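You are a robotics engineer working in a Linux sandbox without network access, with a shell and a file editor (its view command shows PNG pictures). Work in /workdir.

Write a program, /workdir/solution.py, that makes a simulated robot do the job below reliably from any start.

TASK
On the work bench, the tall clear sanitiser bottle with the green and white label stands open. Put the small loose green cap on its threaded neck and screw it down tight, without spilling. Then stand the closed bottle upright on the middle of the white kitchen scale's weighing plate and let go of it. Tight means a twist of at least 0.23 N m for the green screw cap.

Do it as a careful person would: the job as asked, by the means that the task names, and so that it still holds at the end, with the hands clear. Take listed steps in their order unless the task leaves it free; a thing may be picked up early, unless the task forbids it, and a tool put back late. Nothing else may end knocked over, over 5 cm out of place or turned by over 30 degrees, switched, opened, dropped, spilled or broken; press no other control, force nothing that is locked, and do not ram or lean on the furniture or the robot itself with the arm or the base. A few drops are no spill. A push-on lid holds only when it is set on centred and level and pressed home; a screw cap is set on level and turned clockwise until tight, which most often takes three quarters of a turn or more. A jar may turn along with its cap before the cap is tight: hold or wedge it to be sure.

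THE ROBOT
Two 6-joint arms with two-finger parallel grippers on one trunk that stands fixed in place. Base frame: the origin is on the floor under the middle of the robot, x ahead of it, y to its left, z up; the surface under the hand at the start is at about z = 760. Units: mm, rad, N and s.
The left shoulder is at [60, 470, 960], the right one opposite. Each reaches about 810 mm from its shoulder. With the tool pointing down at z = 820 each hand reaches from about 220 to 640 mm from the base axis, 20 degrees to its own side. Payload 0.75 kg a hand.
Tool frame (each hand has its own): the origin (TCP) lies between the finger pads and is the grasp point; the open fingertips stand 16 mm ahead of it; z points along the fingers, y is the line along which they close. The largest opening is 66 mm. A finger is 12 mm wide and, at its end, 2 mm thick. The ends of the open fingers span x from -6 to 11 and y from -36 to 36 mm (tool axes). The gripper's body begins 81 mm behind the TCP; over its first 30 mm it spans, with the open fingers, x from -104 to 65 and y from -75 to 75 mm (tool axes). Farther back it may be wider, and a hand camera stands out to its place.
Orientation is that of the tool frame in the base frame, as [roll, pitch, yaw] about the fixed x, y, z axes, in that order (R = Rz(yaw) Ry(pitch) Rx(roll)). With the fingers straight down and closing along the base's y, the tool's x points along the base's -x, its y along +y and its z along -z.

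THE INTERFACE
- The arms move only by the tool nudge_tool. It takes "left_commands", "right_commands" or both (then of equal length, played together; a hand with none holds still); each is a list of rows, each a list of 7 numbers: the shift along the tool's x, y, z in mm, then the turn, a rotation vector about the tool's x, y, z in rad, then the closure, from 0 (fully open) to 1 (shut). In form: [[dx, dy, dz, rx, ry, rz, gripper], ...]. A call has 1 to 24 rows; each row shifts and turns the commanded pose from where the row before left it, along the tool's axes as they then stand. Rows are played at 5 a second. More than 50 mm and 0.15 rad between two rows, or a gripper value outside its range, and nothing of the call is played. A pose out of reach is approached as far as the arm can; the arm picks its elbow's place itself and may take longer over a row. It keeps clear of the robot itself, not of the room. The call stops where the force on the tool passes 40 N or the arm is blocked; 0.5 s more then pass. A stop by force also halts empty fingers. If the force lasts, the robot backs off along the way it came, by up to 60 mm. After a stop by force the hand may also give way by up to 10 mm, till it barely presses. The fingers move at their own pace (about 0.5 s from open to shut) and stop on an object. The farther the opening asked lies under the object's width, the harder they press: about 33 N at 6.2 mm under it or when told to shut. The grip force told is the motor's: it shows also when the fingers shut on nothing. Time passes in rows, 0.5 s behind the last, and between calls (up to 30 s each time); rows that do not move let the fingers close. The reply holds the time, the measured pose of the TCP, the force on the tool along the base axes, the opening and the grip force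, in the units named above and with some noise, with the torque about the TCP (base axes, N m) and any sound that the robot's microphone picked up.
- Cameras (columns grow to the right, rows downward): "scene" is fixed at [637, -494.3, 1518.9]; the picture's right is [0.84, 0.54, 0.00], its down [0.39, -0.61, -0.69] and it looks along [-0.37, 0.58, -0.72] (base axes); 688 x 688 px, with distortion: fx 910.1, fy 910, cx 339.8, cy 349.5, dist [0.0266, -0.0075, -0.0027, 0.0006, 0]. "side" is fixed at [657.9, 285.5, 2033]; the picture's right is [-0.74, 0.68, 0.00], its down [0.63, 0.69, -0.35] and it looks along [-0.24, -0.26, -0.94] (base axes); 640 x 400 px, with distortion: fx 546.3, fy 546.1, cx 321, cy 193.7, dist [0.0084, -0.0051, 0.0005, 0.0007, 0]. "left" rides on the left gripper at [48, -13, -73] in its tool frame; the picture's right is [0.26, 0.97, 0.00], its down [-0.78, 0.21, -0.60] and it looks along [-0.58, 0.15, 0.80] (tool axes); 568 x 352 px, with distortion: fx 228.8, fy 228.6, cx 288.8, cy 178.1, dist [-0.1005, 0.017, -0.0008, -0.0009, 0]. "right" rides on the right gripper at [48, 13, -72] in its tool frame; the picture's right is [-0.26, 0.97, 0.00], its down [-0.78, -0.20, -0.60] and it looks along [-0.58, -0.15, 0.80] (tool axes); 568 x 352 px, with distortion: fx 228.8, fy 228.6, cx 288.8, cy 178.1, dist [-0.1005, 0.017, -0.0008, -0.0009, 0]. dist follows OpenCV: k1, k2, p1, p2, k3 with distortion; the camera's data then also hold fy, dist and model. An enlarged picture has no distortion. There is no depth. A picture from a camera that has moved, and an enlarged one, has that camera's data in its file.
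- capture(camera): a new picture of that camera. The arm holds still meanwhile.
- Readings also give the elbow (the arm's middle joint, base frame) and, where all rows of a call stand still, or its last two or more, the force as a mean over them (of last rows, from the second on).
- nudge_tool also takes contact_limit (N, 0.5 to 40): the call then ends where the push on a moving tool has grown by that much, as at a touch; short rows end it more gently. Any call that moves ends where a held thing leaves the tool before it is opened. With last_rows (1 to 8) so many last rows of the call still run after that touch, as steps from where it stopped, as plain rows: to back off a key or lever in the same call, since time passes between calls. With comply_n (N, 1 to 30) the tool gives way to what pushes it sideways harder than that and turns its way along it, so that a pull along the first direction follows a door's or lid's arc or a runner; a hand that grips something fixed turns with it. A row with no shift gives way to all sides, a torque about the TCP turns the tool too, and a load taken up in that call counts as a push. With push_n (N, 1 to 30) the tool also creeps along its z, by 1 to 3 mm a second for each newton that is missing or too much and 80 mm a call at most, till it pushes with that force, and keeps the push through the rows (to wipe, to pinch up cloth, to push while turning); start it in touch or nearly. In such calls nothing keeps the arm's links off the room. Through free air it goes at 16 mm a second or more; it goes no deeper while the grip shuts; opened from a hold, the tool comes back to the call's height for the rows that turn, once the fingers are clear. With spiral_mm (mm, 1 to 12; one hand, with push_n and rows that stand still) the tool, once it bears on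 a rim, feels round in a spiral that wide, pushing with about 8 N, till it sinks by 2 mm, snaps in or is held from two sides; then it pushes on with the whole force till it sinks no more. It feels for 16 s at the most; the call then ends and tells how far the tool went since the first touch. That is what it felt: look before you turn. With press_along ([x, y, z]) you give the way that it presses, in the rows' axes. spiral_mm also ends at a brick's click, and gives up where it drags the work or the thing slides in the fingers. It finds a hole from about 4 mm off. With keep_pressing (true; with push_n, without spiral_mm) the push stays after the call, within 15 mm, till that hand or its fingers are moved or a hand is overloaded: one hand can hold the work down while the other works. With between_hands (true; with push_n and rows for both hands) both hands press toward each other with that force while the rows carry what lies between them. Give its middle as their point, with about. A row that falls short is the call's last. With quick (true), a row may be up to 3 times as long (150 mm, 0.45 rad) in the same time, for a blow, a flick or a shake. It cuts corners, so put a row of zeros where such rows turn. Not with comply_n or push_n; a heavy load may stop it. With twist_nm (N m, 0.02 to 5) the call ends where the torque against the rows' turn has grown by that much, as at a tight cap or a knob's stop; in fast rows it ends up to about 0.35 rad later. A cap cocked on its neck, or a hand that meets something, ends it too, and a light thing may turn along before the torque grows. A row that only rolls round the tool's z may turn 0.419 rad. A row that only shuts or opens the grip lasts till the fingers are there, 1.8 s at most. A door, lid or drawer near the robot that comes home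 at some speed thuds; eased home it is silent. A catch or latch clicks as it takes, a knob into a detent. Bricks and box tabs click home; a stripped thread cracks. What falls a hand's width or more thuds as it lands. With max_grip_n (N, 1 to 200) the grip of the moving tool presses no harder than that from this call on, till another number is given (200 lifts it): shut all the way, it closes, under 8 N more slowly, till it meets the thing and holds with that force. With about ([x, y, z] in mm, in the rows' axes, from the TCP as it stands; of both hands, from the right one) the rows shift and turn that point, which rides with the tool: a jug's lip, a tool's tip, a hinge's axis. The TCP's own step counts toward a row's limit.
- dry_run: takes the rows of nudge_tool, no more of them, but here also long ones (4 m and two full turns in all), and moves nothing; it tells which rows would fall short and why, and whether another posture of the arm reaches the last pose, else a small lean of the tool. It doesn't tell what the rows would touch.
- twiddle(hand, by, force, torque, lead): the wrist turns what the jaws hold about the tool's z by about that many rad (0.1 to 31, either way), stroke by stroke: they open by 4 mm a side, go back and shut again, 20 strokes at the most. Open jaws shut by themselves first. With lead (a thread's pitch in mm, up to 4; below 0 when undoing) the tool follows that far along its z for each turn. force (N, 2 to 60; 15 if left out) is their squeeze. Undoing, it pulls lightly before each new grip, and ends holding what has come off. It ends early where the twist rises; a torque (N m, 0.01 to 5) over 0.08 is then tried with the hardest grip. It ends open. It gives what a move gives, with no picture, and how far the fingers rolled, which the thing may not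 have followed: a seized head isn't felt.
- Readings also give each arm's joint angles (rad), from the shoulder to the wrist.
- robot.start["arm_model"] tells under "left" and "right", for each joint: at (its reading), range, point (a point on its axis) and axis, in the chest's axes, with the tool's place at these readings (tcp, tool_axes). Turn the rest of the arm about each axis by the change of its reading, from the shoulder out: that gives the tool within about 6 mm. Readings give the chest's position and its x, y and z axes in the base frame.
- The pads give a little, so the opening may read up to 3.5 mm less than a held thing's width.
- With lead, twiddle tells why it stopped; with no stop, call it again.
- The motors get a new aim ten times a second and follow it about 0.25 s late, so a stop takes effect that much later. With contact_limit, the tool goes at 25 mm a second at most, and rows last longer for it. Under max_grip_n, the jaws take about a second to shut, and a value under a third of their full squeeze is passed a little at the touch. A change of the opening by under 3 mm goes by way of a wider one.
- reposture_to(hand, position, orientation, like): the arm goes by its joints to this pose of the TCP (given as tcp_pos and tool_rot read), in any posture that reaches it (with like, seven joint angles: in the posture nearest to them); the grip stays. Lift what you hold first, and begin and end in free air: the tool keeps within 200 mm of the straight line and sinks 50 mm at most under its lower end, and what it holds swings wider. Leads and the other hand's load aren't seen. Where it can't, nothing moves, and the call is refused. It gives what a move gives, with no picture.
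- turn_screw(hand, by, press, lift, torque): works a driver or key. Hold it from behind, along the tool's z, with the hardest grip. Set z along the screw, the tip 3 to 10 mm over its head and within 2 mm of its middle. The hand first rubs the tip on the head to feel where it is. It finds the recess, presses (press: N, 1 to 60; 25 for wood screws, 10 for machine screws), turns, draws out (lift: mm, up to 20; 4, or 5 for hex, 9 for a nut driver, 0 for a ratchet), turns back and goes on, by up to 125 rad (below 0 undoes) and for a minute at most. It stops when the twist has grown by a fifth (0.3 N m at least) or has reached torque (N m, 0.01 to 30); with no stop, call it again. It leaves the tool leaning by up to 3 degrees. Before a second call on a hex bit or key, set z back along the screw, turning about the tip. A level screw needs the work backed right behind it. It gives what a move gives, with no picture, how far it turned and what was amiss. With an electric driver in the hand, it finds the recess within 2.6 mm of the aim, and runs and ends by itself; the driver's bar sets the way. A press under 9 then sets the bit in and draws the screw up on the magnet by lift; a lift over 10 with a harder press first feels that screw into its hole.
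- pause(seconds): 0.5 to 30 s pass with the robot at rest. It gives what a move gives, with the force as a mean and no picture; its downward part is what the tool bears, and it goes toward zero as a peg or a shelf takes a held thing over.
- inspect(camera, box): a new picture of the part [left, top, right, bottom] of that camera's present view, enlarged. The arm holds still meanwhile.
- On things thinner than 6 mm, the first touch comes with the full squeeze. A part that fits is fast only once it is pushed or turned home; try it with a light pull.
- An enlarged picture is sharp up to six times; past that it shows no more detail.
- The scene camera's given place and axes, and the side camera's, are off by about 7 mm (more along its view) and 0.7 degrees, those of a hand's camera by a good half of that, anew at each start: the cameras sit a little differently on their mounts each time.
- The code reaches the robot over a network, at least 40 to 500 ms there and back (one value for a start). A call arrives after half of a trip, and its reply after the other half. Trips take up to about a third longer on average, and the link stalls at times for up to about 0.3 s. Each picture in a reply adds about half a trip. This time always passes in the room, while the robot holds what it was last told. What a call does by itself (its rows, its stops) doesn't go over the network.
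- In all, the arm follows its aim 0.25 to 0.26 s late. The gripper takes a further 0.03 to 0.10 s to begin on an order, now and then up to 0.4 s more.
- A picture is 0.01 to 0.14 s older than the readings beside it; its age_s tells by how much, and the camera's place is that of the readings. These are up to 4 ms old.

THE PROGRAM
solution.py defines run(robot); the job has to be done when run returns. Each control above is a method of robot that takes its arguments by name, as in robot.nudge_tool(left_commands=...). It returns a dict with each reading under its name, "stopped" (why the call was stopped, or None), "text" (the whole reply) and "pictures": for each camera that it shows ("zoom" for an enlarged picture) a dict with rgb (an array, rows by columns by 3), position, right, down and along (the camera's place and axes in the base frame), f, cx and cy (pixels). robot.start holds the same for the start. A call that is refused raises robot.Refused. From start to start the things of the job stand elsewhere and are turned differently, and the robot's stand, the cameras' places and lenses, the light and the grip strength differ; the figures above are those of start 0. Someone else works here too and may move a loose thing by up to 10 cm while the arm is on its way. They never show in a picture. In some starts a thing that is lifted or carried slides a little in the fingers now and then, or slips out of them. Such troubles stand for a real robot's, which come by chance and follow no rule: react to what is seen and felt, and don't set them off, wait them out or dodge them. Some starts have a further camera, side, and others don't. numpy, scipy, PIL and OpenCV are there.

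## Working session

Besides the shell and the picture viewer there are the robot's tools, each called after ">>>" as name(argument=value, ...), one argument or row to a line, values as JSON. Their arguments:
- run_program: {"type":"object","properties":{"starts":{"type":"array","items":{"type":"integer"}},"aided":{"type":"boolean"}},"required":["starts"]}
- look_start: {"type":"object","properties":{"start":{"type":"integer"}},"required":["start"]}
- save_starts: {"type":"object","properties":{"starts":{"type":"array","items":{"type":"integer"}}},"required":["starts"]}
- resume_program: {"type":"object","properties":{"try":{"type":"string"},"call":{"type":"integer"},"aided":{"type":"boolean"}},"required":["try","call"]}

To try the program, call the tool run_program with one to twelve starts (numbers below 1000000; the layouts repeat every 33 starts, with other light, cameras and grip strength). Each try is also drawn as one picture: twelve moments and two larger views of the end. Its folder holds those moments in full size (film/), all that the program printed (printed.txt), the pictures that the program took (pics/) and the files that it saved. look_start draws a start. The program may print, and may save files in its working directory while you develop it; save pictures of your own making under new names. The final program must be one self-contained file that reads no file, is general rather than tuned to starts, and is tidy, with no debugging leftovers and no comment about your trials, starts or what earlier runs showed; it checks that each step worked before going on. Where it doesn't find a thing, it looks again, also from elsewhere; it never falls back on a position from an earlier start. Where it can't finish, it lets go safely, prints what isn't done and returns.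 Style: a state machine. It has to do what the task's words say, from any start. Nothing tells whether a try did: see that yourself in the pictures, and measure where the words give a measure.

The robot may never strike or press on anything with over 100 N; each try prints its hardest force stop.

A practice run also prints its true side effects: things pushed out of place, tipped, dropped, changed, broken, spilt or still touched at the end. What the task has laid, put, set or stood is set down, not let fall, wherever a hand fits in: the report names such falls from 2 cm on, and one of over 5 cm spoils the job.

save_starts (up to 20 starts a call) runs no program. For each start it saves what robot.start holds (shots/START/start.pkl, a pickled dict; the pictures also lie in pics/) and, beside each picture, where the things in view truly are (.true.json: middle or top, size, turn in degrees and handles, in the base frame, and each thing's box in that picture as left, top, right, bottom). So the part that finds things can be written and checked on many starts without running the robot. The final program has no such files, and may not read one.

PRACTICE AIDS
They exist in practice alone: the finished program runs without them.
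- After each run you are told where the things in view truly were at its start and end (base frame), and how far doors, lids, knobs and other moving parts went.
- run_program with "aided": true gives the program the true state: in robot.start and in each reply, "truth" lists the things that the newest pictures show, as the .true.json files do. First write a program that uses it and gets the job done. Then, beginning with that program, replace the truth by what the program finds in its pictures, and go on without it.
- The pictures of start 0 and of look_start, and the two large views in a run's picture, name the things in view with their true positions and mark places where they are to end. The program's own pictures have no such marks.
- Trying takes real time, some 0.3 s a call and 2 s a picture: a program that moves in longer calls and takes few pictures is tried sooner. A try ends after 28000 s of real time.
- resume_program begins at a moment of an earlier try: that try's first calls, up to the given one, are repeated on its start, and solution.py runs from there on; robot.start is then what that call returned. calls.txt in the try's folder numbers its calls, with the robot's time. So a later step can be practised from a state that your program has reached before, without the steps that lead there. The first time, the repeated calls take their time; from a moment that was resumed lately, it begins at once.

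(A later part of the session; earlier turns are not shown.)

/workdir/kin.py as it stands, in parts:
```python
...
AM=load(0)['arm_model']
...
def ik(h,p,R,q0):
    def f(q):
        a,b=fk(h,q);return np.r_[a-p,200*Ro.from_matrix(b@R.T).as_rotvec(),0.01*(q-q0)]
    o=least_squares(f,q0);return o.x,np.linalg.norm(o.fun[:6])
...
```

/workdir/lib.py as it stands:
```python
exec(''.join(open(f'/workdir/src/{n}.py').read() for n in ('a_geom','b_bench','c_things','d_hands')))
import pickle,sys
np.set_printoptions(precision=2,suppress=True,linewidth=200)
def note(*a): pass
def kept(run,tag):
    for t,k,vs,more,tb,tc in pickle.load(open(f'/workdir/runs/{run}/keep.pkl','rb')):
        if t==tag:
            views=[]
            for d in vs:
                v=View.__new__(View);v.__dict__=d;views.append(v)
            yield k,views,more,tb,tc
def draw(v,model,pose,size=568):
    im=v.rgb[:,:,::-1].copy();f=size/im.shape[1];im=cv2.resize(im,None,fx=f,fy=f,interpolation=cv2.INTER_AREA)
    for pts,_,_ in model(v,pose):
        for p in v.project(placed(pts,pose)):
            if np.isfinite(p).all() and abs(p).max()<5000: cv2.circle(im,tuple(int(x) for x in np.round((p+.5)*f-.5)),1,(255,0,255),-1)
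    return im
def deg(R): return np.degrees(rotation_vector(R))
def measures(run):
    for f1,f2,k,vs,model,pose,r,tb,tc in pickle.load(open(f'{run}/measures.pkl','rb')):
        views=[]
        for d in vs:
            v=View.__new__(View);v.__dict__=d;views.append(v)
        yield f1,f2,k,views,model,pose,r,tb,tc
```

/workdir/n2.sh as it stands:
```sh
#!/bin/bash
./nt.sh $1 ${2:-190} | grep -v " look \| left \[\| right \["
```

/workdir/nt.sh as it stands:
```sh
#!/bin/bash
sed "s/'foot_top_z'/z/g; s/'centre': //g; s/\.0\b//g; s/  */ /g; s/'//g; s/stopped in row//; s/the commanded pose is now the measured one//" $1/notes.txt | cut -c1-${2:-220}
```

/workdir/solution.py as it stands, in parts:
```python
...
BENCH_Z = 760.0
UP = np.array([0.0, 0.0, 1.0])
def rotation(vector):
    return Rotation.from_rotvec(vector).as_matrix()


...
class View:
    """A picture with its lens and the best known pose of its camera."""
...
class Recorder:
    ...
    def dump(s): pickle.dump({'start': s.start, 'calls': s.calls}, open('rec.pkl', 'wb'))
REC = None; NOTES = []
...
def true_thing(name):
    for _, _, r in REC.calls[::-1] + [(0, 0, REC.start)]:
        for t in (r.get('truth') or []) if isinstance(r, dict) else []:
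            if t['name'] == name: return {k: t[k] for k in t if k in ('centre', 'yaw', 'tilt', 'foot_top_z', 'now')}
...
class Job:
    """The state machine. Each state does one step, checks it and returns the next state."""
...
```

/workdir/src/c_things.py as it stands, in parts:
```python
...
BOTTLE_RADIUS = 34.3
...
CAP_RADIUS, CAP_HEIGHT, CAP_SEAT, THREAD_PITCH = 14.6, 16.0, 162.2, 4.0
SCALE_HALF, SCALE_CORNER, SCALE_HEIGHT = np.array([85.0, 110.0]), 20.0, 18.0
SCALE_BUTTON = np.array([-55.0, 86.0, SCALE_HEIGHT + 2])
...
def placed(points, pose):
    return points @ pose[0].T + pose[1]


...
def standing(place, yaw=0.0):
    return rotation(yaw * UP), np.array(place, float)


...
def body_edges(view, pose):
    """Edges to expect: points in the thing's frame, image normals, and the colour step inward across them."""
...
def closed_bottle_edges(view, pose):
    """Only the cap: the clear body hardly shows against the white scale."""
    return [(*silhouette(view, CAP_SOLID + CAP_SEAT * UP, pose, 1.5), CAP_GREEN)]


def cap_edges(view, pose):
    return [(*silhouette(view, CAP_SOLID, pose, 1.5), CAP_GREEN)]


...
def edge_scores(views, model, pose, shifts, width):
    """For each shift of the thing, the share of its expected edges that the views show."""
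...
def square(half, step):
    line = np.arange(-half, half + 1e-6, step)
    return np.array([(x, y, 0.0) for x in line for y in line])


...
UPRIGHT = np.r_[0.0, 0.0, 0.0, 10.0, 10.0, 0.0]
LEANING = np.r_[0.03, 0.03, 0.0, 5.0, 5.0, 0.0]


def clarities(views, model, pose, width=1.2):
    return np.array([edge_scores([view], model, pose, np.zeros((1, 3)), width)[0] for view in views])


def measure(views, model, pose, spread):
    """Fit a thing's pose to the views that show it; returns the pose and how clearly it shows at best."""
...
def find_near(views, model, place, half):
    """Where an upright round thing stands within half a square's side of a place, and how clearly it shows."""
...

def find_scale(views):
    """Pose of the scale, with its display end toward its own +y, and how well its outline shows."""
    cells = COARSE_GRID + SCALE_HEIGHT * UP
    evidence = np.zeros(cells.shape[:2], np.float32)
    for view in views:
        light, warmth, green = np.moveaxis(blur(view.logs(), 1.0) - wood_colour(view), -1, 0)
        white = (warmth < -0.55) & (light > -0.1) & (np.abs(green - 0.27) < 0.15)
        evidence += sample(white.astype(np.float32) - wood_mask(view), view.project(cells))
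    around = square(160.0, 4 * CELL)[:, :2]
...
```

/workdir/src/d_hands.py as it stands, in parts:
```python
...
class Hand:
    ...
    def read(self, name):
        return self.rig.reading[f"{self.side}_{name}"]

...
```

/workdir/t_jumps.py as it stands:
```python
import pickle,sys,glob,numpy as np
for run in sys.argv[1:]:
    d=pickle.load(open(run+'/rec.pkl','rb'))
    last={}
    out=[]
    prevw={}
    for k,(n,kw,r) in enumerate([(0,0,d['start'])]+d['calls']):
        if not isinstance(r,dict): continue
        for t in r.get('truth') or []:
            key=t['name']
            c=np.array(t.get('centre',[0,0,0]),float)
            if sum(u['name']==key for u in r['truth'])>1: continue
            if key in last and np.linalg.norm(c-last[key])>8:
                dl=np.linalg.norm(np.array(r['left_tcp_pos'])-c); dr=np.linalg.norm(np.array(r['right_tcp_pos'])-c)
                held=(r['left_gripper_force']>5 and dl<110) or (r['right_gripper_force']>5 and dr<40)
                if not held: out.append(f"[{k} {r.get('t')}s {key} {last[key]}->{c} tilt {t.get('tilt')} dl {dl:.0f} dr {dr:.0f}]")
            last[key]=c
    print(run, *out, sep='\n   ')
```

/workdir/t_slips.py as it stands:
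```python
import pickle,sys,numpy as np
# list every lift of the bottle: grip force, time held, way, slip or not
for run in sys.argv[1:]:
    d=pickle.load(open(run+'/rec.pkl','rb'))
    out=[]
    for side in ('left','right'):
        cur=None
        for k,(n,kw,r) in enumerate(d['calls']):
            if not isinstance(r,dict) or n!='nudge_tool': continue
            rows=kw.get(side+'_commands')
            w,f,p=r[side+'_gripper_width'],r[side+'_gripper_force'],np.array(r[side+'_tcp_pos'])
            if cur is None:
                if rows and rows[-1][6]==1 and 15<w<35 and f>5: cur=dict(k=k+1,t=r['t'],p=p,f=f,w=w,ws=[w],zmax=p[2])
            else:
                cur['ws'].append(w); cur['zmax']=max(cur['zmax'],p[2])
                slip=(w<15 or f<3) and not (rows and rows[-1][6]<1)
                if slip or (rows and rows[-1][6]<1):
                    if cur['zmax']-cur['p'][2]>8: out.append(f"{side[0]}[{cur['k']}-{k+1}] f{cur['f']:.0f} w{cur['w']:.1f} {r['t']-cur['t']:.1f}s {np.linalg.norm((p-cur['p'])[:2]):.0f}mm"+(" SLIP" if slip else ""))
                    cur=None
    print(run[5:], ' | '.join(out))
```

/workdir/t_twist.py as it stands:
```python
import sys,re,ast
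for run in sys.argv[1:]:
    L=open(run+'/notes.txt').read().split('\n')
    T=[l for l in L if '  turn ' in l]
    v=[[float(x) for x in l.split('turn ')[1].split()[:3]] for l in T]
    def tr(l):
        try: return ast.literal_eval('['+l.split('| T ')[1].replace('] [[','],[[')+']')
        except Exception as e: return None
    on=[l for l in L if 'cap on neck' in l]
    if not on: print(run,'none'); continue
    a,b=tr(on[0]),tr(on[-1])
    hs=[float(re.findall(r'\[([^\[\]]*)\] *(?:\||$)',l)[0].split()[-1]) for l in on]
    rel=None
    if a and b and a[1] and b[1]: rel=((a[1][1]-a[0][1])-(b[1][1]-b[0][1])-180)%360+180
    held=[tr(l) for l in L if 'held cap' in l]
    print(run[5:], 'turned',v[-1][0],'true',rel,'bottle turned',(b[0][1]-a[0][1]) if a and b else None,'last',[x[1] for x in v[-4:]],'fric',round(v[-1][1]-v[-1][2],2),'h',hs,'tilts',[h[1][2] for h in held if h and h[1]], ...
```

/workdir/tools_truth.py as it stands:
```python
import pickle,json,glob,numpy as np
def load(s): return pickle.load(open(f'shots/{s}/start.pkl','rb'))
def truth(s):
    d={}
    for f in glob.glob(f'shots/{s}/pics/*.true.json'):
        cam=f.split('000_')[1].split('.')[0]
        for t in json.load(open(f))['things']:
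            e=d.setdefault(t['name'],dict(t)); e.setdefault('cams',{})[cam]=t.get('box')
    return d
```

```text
start 66: the program ran to its end; ended at 168 s after 179 calls; force stops 0; side effects: none; picture: runs/015_start66/film.png
truly, at the start (base frame, mm): sanitiser refill bottle middle [385.0, -59.0, 848.0], turned -43.0 degrees; kitchen scale pan top [470.0, 112.0, 778.0], turned 180.0 degrees; kitchen scale tare button middle [415.0, 216.0, 779.0], slid to -0.0 (shut 0.0, open 2.0); kitchen scale middle [470.0, 130.0, 769.0], turned 180.0 degrees; green screw cap middle [430.0, -190.0, 768.0], turned 180.0 degrees; pink spray button middle [570.0, -130.0, 871.0], slid to -0.0 (shut 0.0, open 5.0); clear spray cover middle [570.0, -130.0, 867.0], turned -170.0 degrees; small orange pump middle [575.0, -215.0, 871.0], slid to -0.0 (shut 0.0, open 6.0); pink spray top middle [570.0, -130.0, 813.0], turned -170.0 degrees; orange pump top middle [570.0, -215.0, 812.0], turned 4.0 degrees; white spray button middle [570.0, -300.0, 871.0], slid to -0.0 (shut 0.0, open 5.0); clear spray cover middle [570.0, -300.0, 867.0], turned 165.0 degrees; small pink-topped spray bottle middle [570.0, -130.0, 805.0], turned -170.0 degrees; white spray top middle [570.0, -300.0, 813.0], turned 165.0 degrees; small orange-topped lotion bottle middle [570.0, -215.0, 805.0], turned 4.0 degrees
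truly, at the end (base frame, mm): sanitiser refill bottle middle [468.0, 113.0, 866.0], turned -46.0 degrees; kitchen scale pan top [470.0, 112.0, 778.0], turned 180.0 degrees; green screw cap middle [468.0, 113.0, 948.0], turned -89.0 degrees; kitchen scale tare button middle [415.0, 216.0, 779.0], slid to -0.0 (shut 0.0, open 2.0); kitchen scale middle [470.0, 130.0, 769.0], turned 180.0 degrees; large white pump head middle [581.0, -440.0, 992.0], slid to -0.0 (shut 0.0, open 14.0); white spray button middle [570.0, -300.0, 871.0], slid to -0.0 (shut 0.0, open 5.0); clear spray cover middle [570.0, -300.0, 867.0], turned 165.0 degrees; small orange pump middle [575.0, -215.0, 871.0], slid to -0.0 (shut 0.0, open 6.0); white spray top middle [570.0, -300.0, 813.0], turned 165.0 degrees; large white pump top middle [585.0, -445.0, 869.0], turned -146.0 degrees; orange pump top middle [570.0, -215.0, 812.0], turned 4.0 degrees; pink spray button middle [570.0, -130.0, 871.0], slid to -0.0 (shut 0.0, open 5.0); clear spray cover middle [570.0, -130.0, 867.0], turned -170.0 degrees; small white-topped spray bottle middle [570.0, -300.0, 805.0], turned 165.0 degrees; pink spray top middle [570.0, -130.0, 813.0], turned -170.0 degrees
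truly, parts that move: kitchen scale tare button slides from 0 (shut) to 2 (open) mm: -0 at the start, -0 to -0 on the way, -0 at the end; pink spray button slides from 0 (shut) to 5 (open) mm: -0 at the start, -0 to -0 on the way, -0 at the end; small orange pump slides from 0 (shut) to 6 (open) mm: -0 at the start, -0 to -0 on the way, -0 at the end; white spray button slides from 0 (shut) to 5 (open) mm: -0 at the start, -0 to -0 on the way, -0 at the end; large white pump head slides from 0 (shut) to 14 (open) mm: -0 at the start, -0 to -0 on the way, -0 at the end; blue spray button slides from 0 (shut) to 5 (open) mm: -0 at the start, -0 to -0 on the way, -0 at the end
shift_bottle: stopped in row 1 (left hand): the held thing left the tool; the commanded pose is now the measured one
Done: the closed bottle stands 2 mm from the middle of the weighing plate.

start 108: the program ran to its end; ended at 230 s after 258 calls; force stops 0; side effects: none; picture: runs/015_start108/film.png
truly, at the start (base frame, mm): sanitiser refill bottle middle [408.0, -42.0, 848.0], turned 154.0 degrees; kitchen scale pan top [470.0, 112.0, 778.0], turned 180.0 degrees; white spray button middle [570.0, -300.0, 871.0], slid to -0.0 (shut 0.0, open 5.0); small orange pump middle [575.0, -215.0, 871.0], slid to -0.0 (shut 0.0, open 6.0); clear spray cover middle [570.0, -300.0, 867.0], turned 165.0 degrees; orange pump top middle [570.0, -215.0, 812.0], turned 4.0 degrees; white spray top middle [570.0, -300.0, 813.0], turned 165.0 degrees; pink spray button middle [570.0, -130.0, 871.0], slid to -0.0 (shut 0.0, open 5.0); clear spray cover middle [570.0, -130.0, 867.0], turned -170.0 degrees; large white pump head middle [581.0, -440.0, 992.0], slid to -0.0 (shut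 0.0, open 14.0); green screw cap middle [430.0, -190.0, 768.0], turned 180.0 degrees; pink spray top middle [570.0, -130.0, 813.0], turned -170.0 degrees; kitchen scale tare button middle [415.0, 216.0, 779.0], slid to -0.0 (shut 0.0, open 2.0); large white pump top middle [585.0, -445.0, 869.0], turned -146.0 degrees; small orange-topped lotion bottle middle [570.0, -215.0, 805.0], turned 4.0 degrees; kitchen scale middle [470.0, 130.0, 769.0], turned 180.0 degrees
truly, at the end (base frame, mm): sanitiser refill bottle middle [474.0, 110.0, 866.0], turned 161.0 degrees; kitchen scale pan top [470.0, 112.0, 778.0], turned 180.0 degrees; green screw cap middle [474.0, 110.0, 948.0], turned -97.0 degrees; kitchen scale tare button middle [415.0, 216.0, 779.0], slid to -0.0 (shut 0.0, open 2.0); kitchen scale middle [470.0, 130.0, 769.0], turned 180.0 degrees; large white pump head middle [581.0, -440.0, 992.0], slid to -0.0 (shut 0.0, open 14.0); white spray button middle [570.0, -300.0, 871.0], slid to -0.0 (shut 0.0, open 5.0); clear spray cover middle [570.0, -300.0, 867.0], turned 165.0 degrees; small orange pump middle [575.0, -215.0, 871.0], slid to -0.0 (shut 0.0, open 6.0); white spray top middle [570.0, -300.0, 813.0], turned 165.0 degrees; large white pump top middle [585.0, -445.0, 869.0], turned -146.0 degrees; orange pump top middle [570.0, -215.0, 812.0], turned 4.0 degrees; pink spray button middle [570.0, -130.0, 871.0], slid to -0.0 (shut 0.0, open 5.0); clear spray cover middle [570.0, -130.0, 867.0], turned -170.0 degrees; small white-topped spray bottle middle [570.0, -300.0, 805.0], turned 165.0 degrees; pink spray top middle [570.0, -130.0, 813.0], turned -170.0 degrees
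truly, parts that move: white spray button slides from 0 (shut) to 5 (open) mm: -0 at the start, -0 to -0 on the way, -0 at the end; small orange pump slides from 0 (shut) to 6 (open) mm: -0 at the start, -0 to -0 on the way, -0 at the end; pink spray button slides from 0 (shut) to 5 (open) mm: -0 at the start, -0 to -0 on the way, -0 at the end; large white pump head slides from 0 (shut) to 14 (open) mm: -0 at the start, -0 to -0 on the way, -0 at the end; kitchen scale tare button slides from 0 (shut) to 2 (open) mm: -0 at the start, -0 to -0 on the way, -0 at the end; blue spray button slides from 0 (shut) to 5 (open) mm: -0 at the start, -0 to -0 on the way, -0 at the end
carry_bottle: stopped in row 5 (left hand): the held thing left the tool; the commanded pose is now the measured one
carry_bottle: stopped in row 10 (left hand): the held thing left the tool; the commanded pose is now the measured one
carry_bottle: stopped in row 11 (left hand): the held thing left the tool; the commanded pose is now the measured one
Done: the closed bottle stands 4 mm from the middle of the weighing plate.
```

View /workdir/runs/015_start98/film.png

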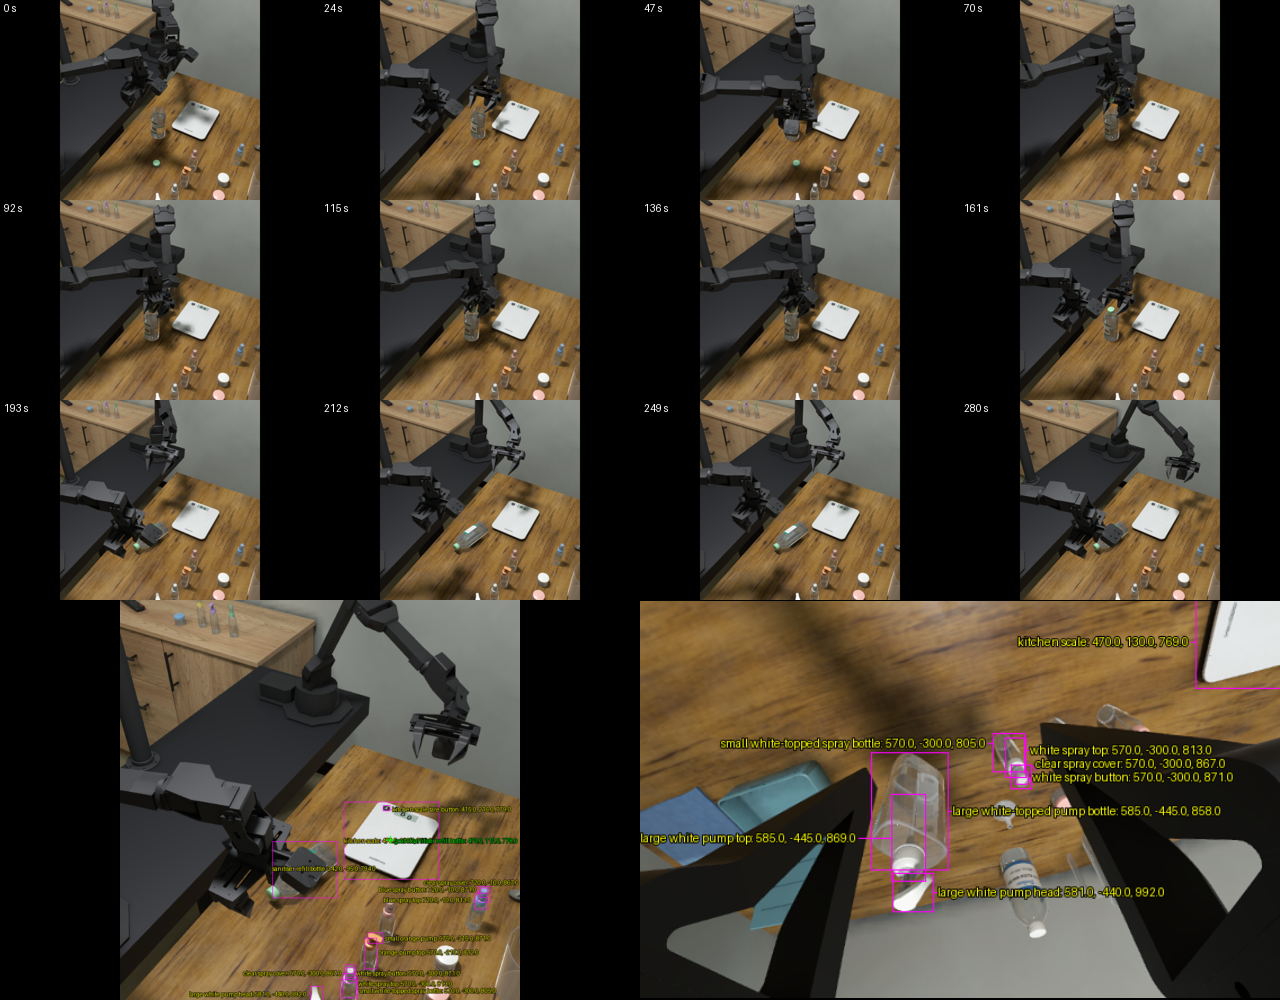

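```bash
cd /workdir && python3 t_slips.py runs/015_* | grep SLIP; python3 t_jumps.py runs/015_* | grep -v "^runs"; python3 t_twist.py runs/015_* | cut -c1-200; python3 t_rel.py runs/015_* | tail -7 | head -2;  ./n2.sh runs/015_start98 170 | sed -n '/== carry_bottle/,$p' | head -30
```

```text
015_start108 l[19-33] f34 w24.2 11.8s 71mm | l[160-161] f33 w28.5 2.3s 0mm SLIP | l[183-187] f33 w28.1 5.4s 109mm SLIP | l[210-214] f33 w28.1 6.4s 156mm SLIP | l[238-252] f32 w28.1 11.1s 56mm | r[59-90] f34 w28.9 24.0s 147mm
015_start66 l[21-26] f33 w23.8 4.8s 48mm SLIP | l[161-173] f33 w28.3 12.1s 217mm | r[65-91] f33 w29.0 20.2s 137mm
015_start97 l[17-22] f33 w23.5 7.6s 108mm SLIP | l[45-49] f33 w23.3 4.9s 2mm SLIP | l[69-74] f33 w23.1 7.0s 72mm SLIP | l[96-101] f33 w22.7 6.1s 33mm SLIP | l[247-261] f33 w28.3 18.7s 220mm | r[145-175] f32 w28.6 34.7s 130mm
015_start98 l[18-28] f21 w22.9 9.9s 32mm | l[158-164] f21 w27.8 9.0s 166mm SLIP | r[54-82] f21 w28.8 26.2s 165mm
   [187 167.7s sanitiser refill bottle [341. -59. 884.]->[383. -15. 848.] tilt 0 dl 129 dr 259]
   [214 195.0s sanitiser refill bottle [381. -16. 884.]->[441.  63. 866.] tilt 0 dl 119 dr 470]
   [26 31.6s sanitiser refill bottle [386. -60. 859.]->[353. -73. 848.] tilt 0 dl 111 dr 308]
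015_start108 turned 358.0 true 356.0 bottle turned -2.0 last [0.34, 0.34, 0.41, 0.44] fric 0.06 h [166.3, 164.3, 162.8, 162.8] tilts [0, 2, 1] 
015_start66 turned 359.0 true 354.0 bottle turned 0.0 last [0.34, 0.4, 0.4, 0.45] fric 0.06 h [167.4, 165.6, 163.3, 162.5] tilts [0, 3, 1] 
015_start84 turned 352.0 true 353.0 bottle turned 0.0 last [0.1, 0.23, 0.38, 0.48] fric 0.05 h [166.4, 164.1, 162.7, 161.7] tilts [2, 2, 2] 
015_start85 turned 349.0 true 353.0 bottle turned 0.0 last [0.03, 0.14, 0.43, 0.46] fric 0.08 h [166.9, 165.2, 163.5, 162.9] tilts [0, 2, 0] 
015_start87 turned 351.0 true 350.0 bottle turned 0.0 last [0.08, 0.17, 0.36, 0.41] fric 0.02 h [166.1, 164.2, 162.5, 162.1] tilts [2, 1, 1] 
015_start88 turned 355.0 true 353.0 bottle turned 0.0 last [0.06, 0.33, 0.41, 0.49] fric 0.06 h [166.1, 163.9, 162.4, 161.9] tilts [1, 1, 1] 
015_start91 turned 355.0 true 353.0 bottle turned 0.0 last [0.09, 0.26, 0.41, 0.47] fric 0.08 h [167.3, 165.5, 163.8, 163.0] tilts [1, 1, 0] 
015_start92 turned 437.0 true 438.0 bottle turned 0.0 last [0.25, 0.31, 0.4, 0.43] fric 0.04 h [165.3, 164.5, 162.6, 160.5] tilts [1, 2, 2, 1] spiral
015_start94 turned 359.0 true 356.0 bottle turned 0.0 last [0.18, 0.36, 0.41, 0.43] fric 0.07 h [165.6, 163.5, 161.8, 160.8] tilts [0, 3, 0] 
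015_start95 turned 355.0 true 353.0 bottle turned -3.0 last [0.19, 0.38, 0.39, 0.42] fric 0.06 h [167.3, 165.8, 163.6, 163.9] tilts [0, 2, 1] 
015_start97 turned 355.0 true 353.0 bottle turned -1.0 last [0.31, 0.38, 0.41, 0.43] fric 0.05 h [165.6, 163.9, 162.2, 161.4] tilts [2, 2, 2] 
015_start98 turned 371.0 true 353.0 bottle turned 0.0 last [0.3, 0.3, 0.4, 0.44] fric 0.06 h [166.7, 165.8, 164.4, 163.2] tilts [2, 1, 0] 
015_start98 cap err [-1.6  2.2  1.9] low [-2.1  2.3  1.9] neck err [-4.1  4.1  0. ] rel [ 2.5 -1.9  1.9] left dz 1.0 true off at touch [  0.    1.  -10.9] scene [ 770. -760. 1720.] 
[0.8 0.5 0.6 0.  0.4] [0.8 1.  1.7 1.  1.5]
[156 161s] == carry_bottle | T [[332, -65, 848], -107, 0, [760, 936]] [[332, -65, 930], -104, 0, [922, 938]]
[157 161s] scale again [468.2 114.9 778. ] [0. 0. 0.2] 1
[158 162s] gripped 27.8 21
[163 167s] held bottle [329.8 -62.9 800.2] 0.49 was [331. -65.4 800.3] 27.7 | T [[332, -66, 887], -109, 1, [799, 976]] [[332, -66, 969], -105, 1, [961, 977]]
[164 171s] STOP nudge_tool  13 (left hand): the held thing left the tool; 
[164 171s] !!!!  13 (left hand): the held thing left the tool; 
[164 171s] == start_over | T [[342, -95, 794], -16, 90, [747, 841]] [[320, -174, 794], -16, 90, [773, 815]]
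[168 178s] == survey | T [[342, -95, 794], -16, 90, [747, 841]] [[320, -174, 794], -16, 90, [773, 815]]
[173 182s] scale [468.2 115. 778. ] [0. 0. 0.2] 0.79 2.84
[173 182s] bottle [ 519.1 -117.8 760. ] 0.48 210
[173 182s] !!!! the bottle does not show
[173 182s] == start_over | T [[342, -95, 794], -16, 90, [747, 841]] [[320, -174, 794], -16, 90, [773, 815]]
[175 186s] == survey | T [[342, -95, 794], -16, 90, [747, 841]] [[320, -174, 794], -16, 90, [773, 815]]
[180 192s] scale [468.2 114.6 778. ] [0. 0. 0.2] 0.74 1.29
[180 192s] bottle [541.9 -49.6 760. ] 0.52 210
[180 192s] == reach_bottle | T [[342, -95, 794], -16, 90, [747, 841]] [[320, -174, 794], -16, 90, [773, 815]]
[185 199s] bottle [554.8 -56.9 760. ] 0.26 18
[186 199s] bottle [461.1 -86.8 760. ] 0.33 130
[186 199s] bottle [539.2 -62.9 760. ] 0.14 6
[186 199s] !!!! the bottle is not where it was
[186 199s] == start_over | T [[342, -95, 794], -16, 90, [747, 841]] [[320, -174, 794], -16, 90, [773, 815]]
[190 207s] == survey | T [[342, -95, 794], -16, 90, [747, 841]] [[320, -174, 794], -16, 90, [773, 815]]
[195 210s] scale [468. 115. 778.] [0. 0. 0.3] 0.68 2.29
[195 210s] bottle [563.9 -7.5 760. ] 0.47 210
[195 210s] !!!! the bottle does not show
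[195 210s] == start_over | T [[342, -95, 794], -16, 90, [747, 841]] [[320, -174, 794], -16, 90, [773, 815]]
[197 215s] == survey | T [[342, -95, 794], -16, 90, [747, 841]] [[320, -174, 794], -16, 90, [773, 815]]
[202 220s] scale [468.1 115. 778. ] [0. 0. 0.2] 0.8 2.81
[202 220s] bottle [ 521.1 -120.4 760. ] 0.48 210
[202 220s] !!!! the bottle does not showTraceback (most recent call last):
  File "/workdir/t_jumps.py", line 14, in <module>
    dl=np.linalg.norm(np.array(r['left_tcp_pos'])-c); dr=np.linalg.norm(np.array(r['right_tcp_pos'])-c)
                               ~^^^^^^^^^^^^^^^^
KeyError: 'left_tcp_pos'
```

```bash
cd /workdir && sed -i "s/        if not isinstance(r,dict): continue/        if not isinstance(r,dict) or 'left_tcp_pos' not in r: continue/" t_jumps.py && python3 t_jumps.py runs/015_* | tr '\n' ' ' | sed 's/runs/\nruns/g' | grep "\[" | cut -c1-400; for r in runs/013_* runs/014_* runs/015_*; do python3 - $r <<'E'
import sys,re
L=open(sys.argv[1]+'/notes.txt').read().split('\n')
hb=[l for l in L if 'held bottle' in l]
i=[k for k,l in enumerate(L) if '  spot' in l][0]
T=[l for l in L if '== shift_bottle' in l][0]
import pickle
d=pickle.load(open(sys.argv[1]+'/rec.pkl','rb'))
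k=int(L[i][1:].split()[0])
z=[t['centre'][2]-848 for n,kw,r in d['calls'][k:k+9] if isinstance(r,dict) for t in r.get('truth',[]) if t['name']=='sanitiser refill bottle']
print(sys.argv[1][-7:],int(max(z)),end='; ')
E
done; cat kin.py | head -40
```

```text
runs/015_start108    [187 167.7s sanitiser refill bottle [341. -59. 884.]->[383. -15. 848.] tilt 0 dl 129 dr 259]    [214 195.0s sanitiser refill bottle [380. -16. 884.]->[441.  63. 866.] tilt 0 dl 119 dr 470] 
runs/015_start66    [26 31.6s sanitiser refill bottle [385. -60. 859.]->[353. -73. 848.] tilt 0 dl 111 dr 308] 
runs/015_start97    [22 38.8s sanitiser refill bottle [452. -89. 859.]->[415. -83. 848.] tilt 0 dl 128 dr 307]    [101 151.5s sanitiser refill bottle [371. -76. 857.]->[356. -74. 848.] tilt 0 dl 95 dr 307] 
runs/015_start98    [164 171.4s sanitiser refill bottle [332. -67. 887.]->[342. -95. 794.] tilt 90 dl 259 dr 333]    [164 171.4s green screw cap [332. -66. 969.]->[ 320. -174.  794.] tilt 90 dl 321 dr 293] 
start40 16; start41 13; start43 15; start45 18; start49 24; start53 19; start56 21; start57 1; start60 14; start63 19; start67 16; start68 15; start69 13; start70 14; start71 14; start72 15; start75 12; start77 0; start79 14; start80 14; start81 16; start83 16; tart108 13; start66 11; start84 13; start85 13; start87 0; start88 21; start91 15; start92 14; start94 21; start95 19; start97 11; start98 19; from tools_truth import *
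from scipy.optimize import least_squares
from scipy.spatial.transform import Rotation as Ro
np.set_printoptions(precision=2,suppress=True,linewidth=200)
AM=load(0)['arm_model']
def fk(h,q):
    m=AM[h];R=np.eye(3);t=np.zeros(3)
    for a,p,q0,qi in zip(m['axis'],m['point'],m['at'],q):
        a=np.array(a);p=np.array(p)
        if not a.any(): continue
        r=Ro.from_rotvec(a/np.linalg.norm(a)*(qi-q0)).as_matrix()
        t=t+R@(p-r@p);R=R@r
    return R@np.array(m['tcp'])+t+[0,0,960],R@np.array(m['tool_axes']).T
def ik(h,p,R,q0):
    def f(q):
        a,b=fk(h,q);return np.r_[a-p,200*Ro.from_matrix(b@R.T).as_rotvec(),0.01*(q-q0)]
    o=least_squares(f,q0);return o.x,np.linalg.norm(o.fun[:6])
def side(az,pi):
    az,pi=np.radians([az,pi])
    z=np.array([np.cos(az)*np.cos(pi),np.sin(az)*np.cos(pi),-np.sin(pi)]);x=np.array([np.cos(az)*np.sin(pi),np.sin(az)*np.sin(pi),np.cos(pi)])
    return np.array([x,np.cross(z,x),z]).T
if __name__=='__main__':
  for az,pi in ((-90,15),(-80,15)):
    for P in ([347,-138,927],[340,-77,900],[380,-70,900],[515,-22,927],[475,-88,927],[378,65,927],[378,185,927],[470,112,975],[520,112,950],[470,212,950],[470,312,950],[400,150,1040],[560,-150,927],[300,-230,927]):
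        q=np.array(AM['left']['at']);p0,R0=fk('left',q);R1=side(az,pi)
        Rm=side(az,90);qs=[]
        for Ra,Rb,pa,pb in((R0,Rm,p0,p0),(Rm,R1,p0,np.array(P))):
          rv=Ro.from_matrix(Rb@Ra.T).as_rotvec()
          for s in np.linspace(0,1,8):
            q,e=ik('left',pa+(pb-pa)*s,Ro.from_rotvec(rv*s).as_matrix()@Ra,q);qs.append(q)
        print(az,pi,P,q,round(e,1),np.abs(qs).max(0)[4:])
  D=np.diag([-1,1,-1.])
  for P in ([380,-70,940],[380,-70,990],[400,-50,990],[360,-30,990],[430,-190,777],[480,-140,777],[430,-90,777],[480,-140,990],[530,-60,777]):
    print(P,np.hypot(P[0]-60,P[1]+470).round(),*ik('right',P,D,np.array(AM['right']['at'])))
```

```bash
cd /workdir && cat > t_reach.py <<'E'
from kin import *
D=np.diag([-1,1,-1.])
print(AM['right']['range'])
for z in (790,850,900,950,1000):
    for tilt in (0,15,30):
        best=0
        q=np.array(AM['right']['at'])
        for r in range(400,760,10):
            u=np.array([np.cos(.9),np.sin(.9),0])
            R=Ro.from_rotvec(-np.radians(tilt)*np.cross([0,0,1],u)).as_matrix()@D
            q,e=ik('right',np.array([60,-470,z])+r*u,R,q)
            if e<1: best=r
        print(z,tilt,best,end=' | ')
    print()
E
export OMP_NUM_THREADS=1; python3 t_reach.py; python3 - <<'E'
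import pickle
d=pickle.load(open('/workdir/runs/015_start98/rec.pkl','rb'))
for k in (161,162,163,164,165,166,167):
    n,kw,r=d['calls'][k]
    print(k+1,n,r.get('t'),r.get('left_tcp_pos'),r.get('left_wrist_force'),[ (t['centre']) for t in r['truth'] if t['name'] in('sanitiser refill bottle','green screw cap')], [l for l in r['text'].split('\n') if 'sound' in l or 'hear' in l or 'thud' in l])
print([t for t in r['truth'] if t['name']=='sanitiser refill bottle'])
E
```

```text
[[-3.05433, 3.05433], [-1.81514, 1.22173], [0.0, 0.0], [0.03491, 3.10669], [-3.05433, 3.05433], [-1.8326, 2.19911], [-3.05433, 3.05433]]
790 0 600 | 790 15 650 | 790 30 700 | 
850 0 600 | 850 15 650 | 850 30 700 | 
900 0 590 | 900 15 640 | 900 30 690 | 
950 0 570 | 950 15 630 | 950 30 680 | 
1000 0 550 | 1000 15 610 | 1000 30 660 | 
162 nudge_tool 167.3 [332.0, -64.3, 971.8] [-6.3, 6.4, 1.0] [[332.0, -67.0, 887.0], [332.0, -66.0, 969.0]] []
163 capture None None None [[332.0, -66.0, 887.0], [332.0, -66.0, 969.0]] []
164 nudge_tool 171.4 [436.2, 64.5, 975.4] [7.5, -2.7, -1.7] [[342.0, -95.0, 794.0], [320.0, -174.0, 794.0]] ['heard: thud']
165 nudge_tool 172.4 [436.7, 64.1, 974.4] [5.8, -1.4, -2.5] [[342.0, -95.0, 794.0], [320.0, -174.0, 794.0]] []
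166 nudge_tool 174.2 [436.7, 64.1, 974.4] [-3.5, 1.7, 0.9] [[342.0, -95.0, 794.0], [320.0, -174.0, 794.0]] []
167 nudge_tool 176.1 [428.4, 142.6, 985.8] [12.0, -6.2, -7.0] [[342.0, -95.0, 794.0], [320.0, -174.0, 794.0]] []
168 nudge_tool 177.6 [428.9, 143.0, 1035.1] [0.4, -0.7, -8.1] [[342.0, -95.0, 794.0], [320.0, -174.0, 794.0]] []
[{'name': 'sanitiser refill bottle', 'centre': [342.0, -95.0, 794.0], 'size': [68.0, 67.0, 176.0], 'yaw': -16.0, 'tilt': 90, 'foot_top_z': [747.0, 841.0]}]
```

```bash
cd /workdir && cat > t_replay2.py <<'E'
# replay a run offline with its own solution.py and save the views of each find_bottle in survey
import sys,pickle,copy,importlib.util,os,time
for run in sys.argv[1:]:
    spec=importlib.util.spec_from_file_location('sol',run+'/solution.py'); S=importlib.util.module_from_spec(spec); spec.loader.exec_module(S)
    class R: 
        class Refused(Exception): pass
        start=None
    S.REC=S.Recorder(R(),run+'/rec.pkl',10000)
    job=S.Job(S.REC); got=[]
    fb=job.find_bottle
    def find_bottle(views,place,half,*a):
        if half>200 and job.tight:
            vs=[copy.copy(v) for v in views]
            for v in vs: v.cache={}
            got.append((len(S.REC.calls),[v.__dict__ for v in vs],job.scale,S.true_thing('sanitiser refill bottle'),S.true_thing('green screw cap')))
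        return fb(views,place,half,*a)
    job.find_bottle=find_bottle
    job.run()
    pickle.dump(got,open(run+'/surveys.pkl','wb'))
    print(run,len(got))
E
export OMP_NUM_THREADS=1; (python3 t_replay2.py runs/015_start98 runs/015_start108 runs/014_start75 > o1.txt 2>&1 &) ; python3 t_replay2.py runs/013_start40 runs/013_start57 runs/013_start60 runs/014_start67 > o2.txt 2>&1; sleep 15; grep runs o1.txt o2.txt
cat >> src/c_things.py <<'E'
E
python3 - <<'E'
p='/workdir/src/c_things.py'; s=open(p).read()
s=s.replace('''def cap_edges(view, pose):''','''def whole_bottle_edges(view, pose):
    return [*body_edges(view, pose), *closed_bottle_edges(view, pose)]


def cap_edges(view, pose):''')
s=s.replace('''LEANING = np.r_[0.03, 0.03, 0.0, 5.0, 5.0, 0.0]
''','''LEANING = np.r_[0.03, 0.03, 0.0, 5.0, 5.0, 0.0]
LYING = np.r_[0.02, 0.02, 0.1, 8.0, 8.0, 2.0]
''')
s=s.replace('''def find_scale(views):''','''def find_lying(views, place, half):
    """Pose of the closed bottle if it lies with its cap near a place, and how clearly it shows."""
    cap, _ = find_near(views, cap_edges, np.r_[place[:2], BENCH_Z + BOTTLE_RADIUS - CAP_HEIGHT / 2], half)
    shifts, best = square(9.0, 3.0), (-np.inf,)
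    for yaw in np.radians(np.arange(0, 360, 2)):
        axes = rotation(yaw * UP) @ rotation([0, np.pi / 2, 0])
        foot = cap + CAP_HEIGHT / 2 * UP - axes @ CAP_ON_BOTTLE
        scores = sum(edge_scores([view], whole_bottle_edges, (axes, foot), shifts, 2.5).clip(0) ** 3 for view in views)
        if scores.max() > best[0]:
            best = scores.max(), (axes, foot + shifts[scores.argmax()])
    return measure(views, whole_bottle_edges, best[1], LYING)


def find_scale(views):''')
s=s.replace('''SCALE_HALF, SCALE_CORNER''','''CAP_ON_BOTTLE = (CAP_SEAT + CAP_HEIGHT / 2) * UP
SCALE_HALF, SCALE_CORNER''',1)
open(p,'w').write(s)
E
cat > t_lying.py <<'E'
from lib import *
import time
ims=[]
for run in sys.argv[1:]:
    for k,vs,scale,tb,tc in pickle.load(open(run+'/surveys.pkl','rb'))[:3]:
        views=[]
        for d in vs:
            v=View.__new__(View);v.__dict__=d;views.append(v)
        t=time.time()
        pose,c=find_lying(views,np.array([400,0,760.]),270)
        t=time.time()-t
        foot,cs=find_near(views,closed_bottle_edges,np.array([440,30,760.]),210)
        print(run[5:],k,'lying',placed(CAP_ON_BOTTLE,pose),placed(88*UP,pose),round(c,2),clarities(views,whole_bottle_edges,pose),'standing',foot,round(cs,2),clarities(views,closed_bottle_edges,standing(foot)),clarities(views,whole_bottle_edges,standing(foot)),'T',tb['centre'],tc and tc['centre'],round(t,1))
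        if tb['tilt']>45 and len(ims)<6: ims+=[cv2.resize(draw(v,whole_bottle_edges,pose),(420,300)) for v in views[:3]]
if len(ims)>=6: cv2.imwrite('v/a.png',np.vstack([np.hstack(ims[:3]),np.hstack(ims[3:6])]))
E
python3 t_lying.py runs/015_start98 runs/015_start108 runs/014_start75 runs/013_start40 runs/013_start57 runs/013_start60 runs/014_start67
```

```text
o1.txt:runs/015_start98 8
o1.txt:runs/015_start108 3
o1.txt:runs/014_start75 1
o2.txt:runs/013_start40 1
o2.txt:runs/013_start57 1
o2.txt:runs/013_start60 1
o2.txt:runs/014_start67 1
015_start98 173 lying [ 319.   -172.67  794.16] [340.25 -93.27 793.62] 0.67 [0.67 0.52 0.54] standing [ 519.08 -117.78  760.  ] 0.48 [ 0.48  0.   -0.04] [ 0.1  -0.04 -0.02] T [342.0, -95.0, 794.0] [320.0, -174.0, 794.0] 2.2
015_start98 180 lying [ 318.36 -172.9   794.82] [339.96 -93.6  793.73] 0.52 [0.   0.52 0.37] standing [541.89 -49.54 760.  ] 0.52 [-0.07  0.52 -0.  ] [-0.03  0.11  0.01] T [342.0, -95.0, 794.0] [320.0, -174.0, 794.0] 2.4
015_start98 195 lying [ 318.99 -172.64  794.9 ] [339.96 -93.16 793.92] 0.55 [0.55 0.54 0.52] standing [564.05  -7.37 760.  ] 0.47 [-0.03  0.47  0.  ] [ 0.04  0.14 -0.  ] T [342.0, -95.0, 794.0] [320.0, -174.0, 794.0] 2.2
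015_start108 170 lying [512.62  18.38 797.55] [513.34 100.55 795.42] 0.16 [ 0.16  0.14 -0.02] standing [338.24 -61.89 760.  ] 0.81 [0.48 0.73 0.81] [0.44 0.66 0.75] T [342.0, -59.0, 848.0] [342.0, -59.0, 930.0] 2.2
015_start108 196 lying [ 509.8  -137.65  822.02] [449.59 -81.69 822.62] 0.29 [-0.02  0.01  0.29] standing [379.17 -18.65 760.  ] 0.8 [ 0.   -0.01  0.8 ] [0.   0.09 0.74] T [383.0, -15.0, 848.0] [383.0, -15.0, 930.0] 2.3
015_start108 223 lying [385.58  44.23 791.48] [463.89  19.3  792.96] 0.2 [0.04 0.07 0.2 ] standing [ 478.14 -107.59  760.  ] 0.47 [0.02 0.13 0.47] [0.04 0.05 0.14] T [441.0, 63.0, 866.0] [441.0, 63.0, 948.0] 2.2
014_start75 224 lying [314.12  -9.93 839.67] [392.26 -34.97 844.49] 0.32 [-0.01  0.02  0.32] standing [377.35 -31.43 760.  ] 0.77 [0.29 0.77 0.69] [0.28 0.58 0.66] T [378.0, -27.0, 848.0] [378.0, -27.0, 930.0] 2.3
013_start40 173 lying [594.12  87.13 771.88] [513.54  99.23 782.75] 0.24 [0.24 0.02 0.06] standing [350.29 -97.94 760.  ] 0.63 [0.   0.63 0.49] [0.   0.47 0.62] T [349.0, -94.0, 848.0] [349.0, -94.0, 930.0] 2.3
013_start57 156 lying [ 334.63 -100.08  812.63] [ 267.81 -147.92  810.74] 0.27 [0.12 0.08 0.27] standing [ 289.71 -131.64  760.  ] 0.55 [0.55 0.32 0.29] [0.43 0.6  0.56] T [292.0, -134.0, 848.0] [292.0, -134.0, 930.0] 2.2
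013_start60 167 lying [260.81 -68.75 821.97] [322.76 -16.69 836.43] 0.29 [0.1  0.04 0.29] standing [326.74 -10.62 760.  ] 0.64 [0.36 0.64 0.63] [0.36 0.58 0.47] T [329.0, -10.0, 848.0] [329.0, -10.0, 930.0] 2.2
014_start67 189 lying [ 306.65 -112.74  792.14] [352.32 -44.4  792.98] 0.27 [0.06 0.13 0.27] standing [366.08 -22.36 760.  ] 0.8 [-0.01  0.8   0.66] [0.19 0.57 0.48] T [368.0, -21.0, 848.0] [368.0, -21.0, 930.0] 2.2
```

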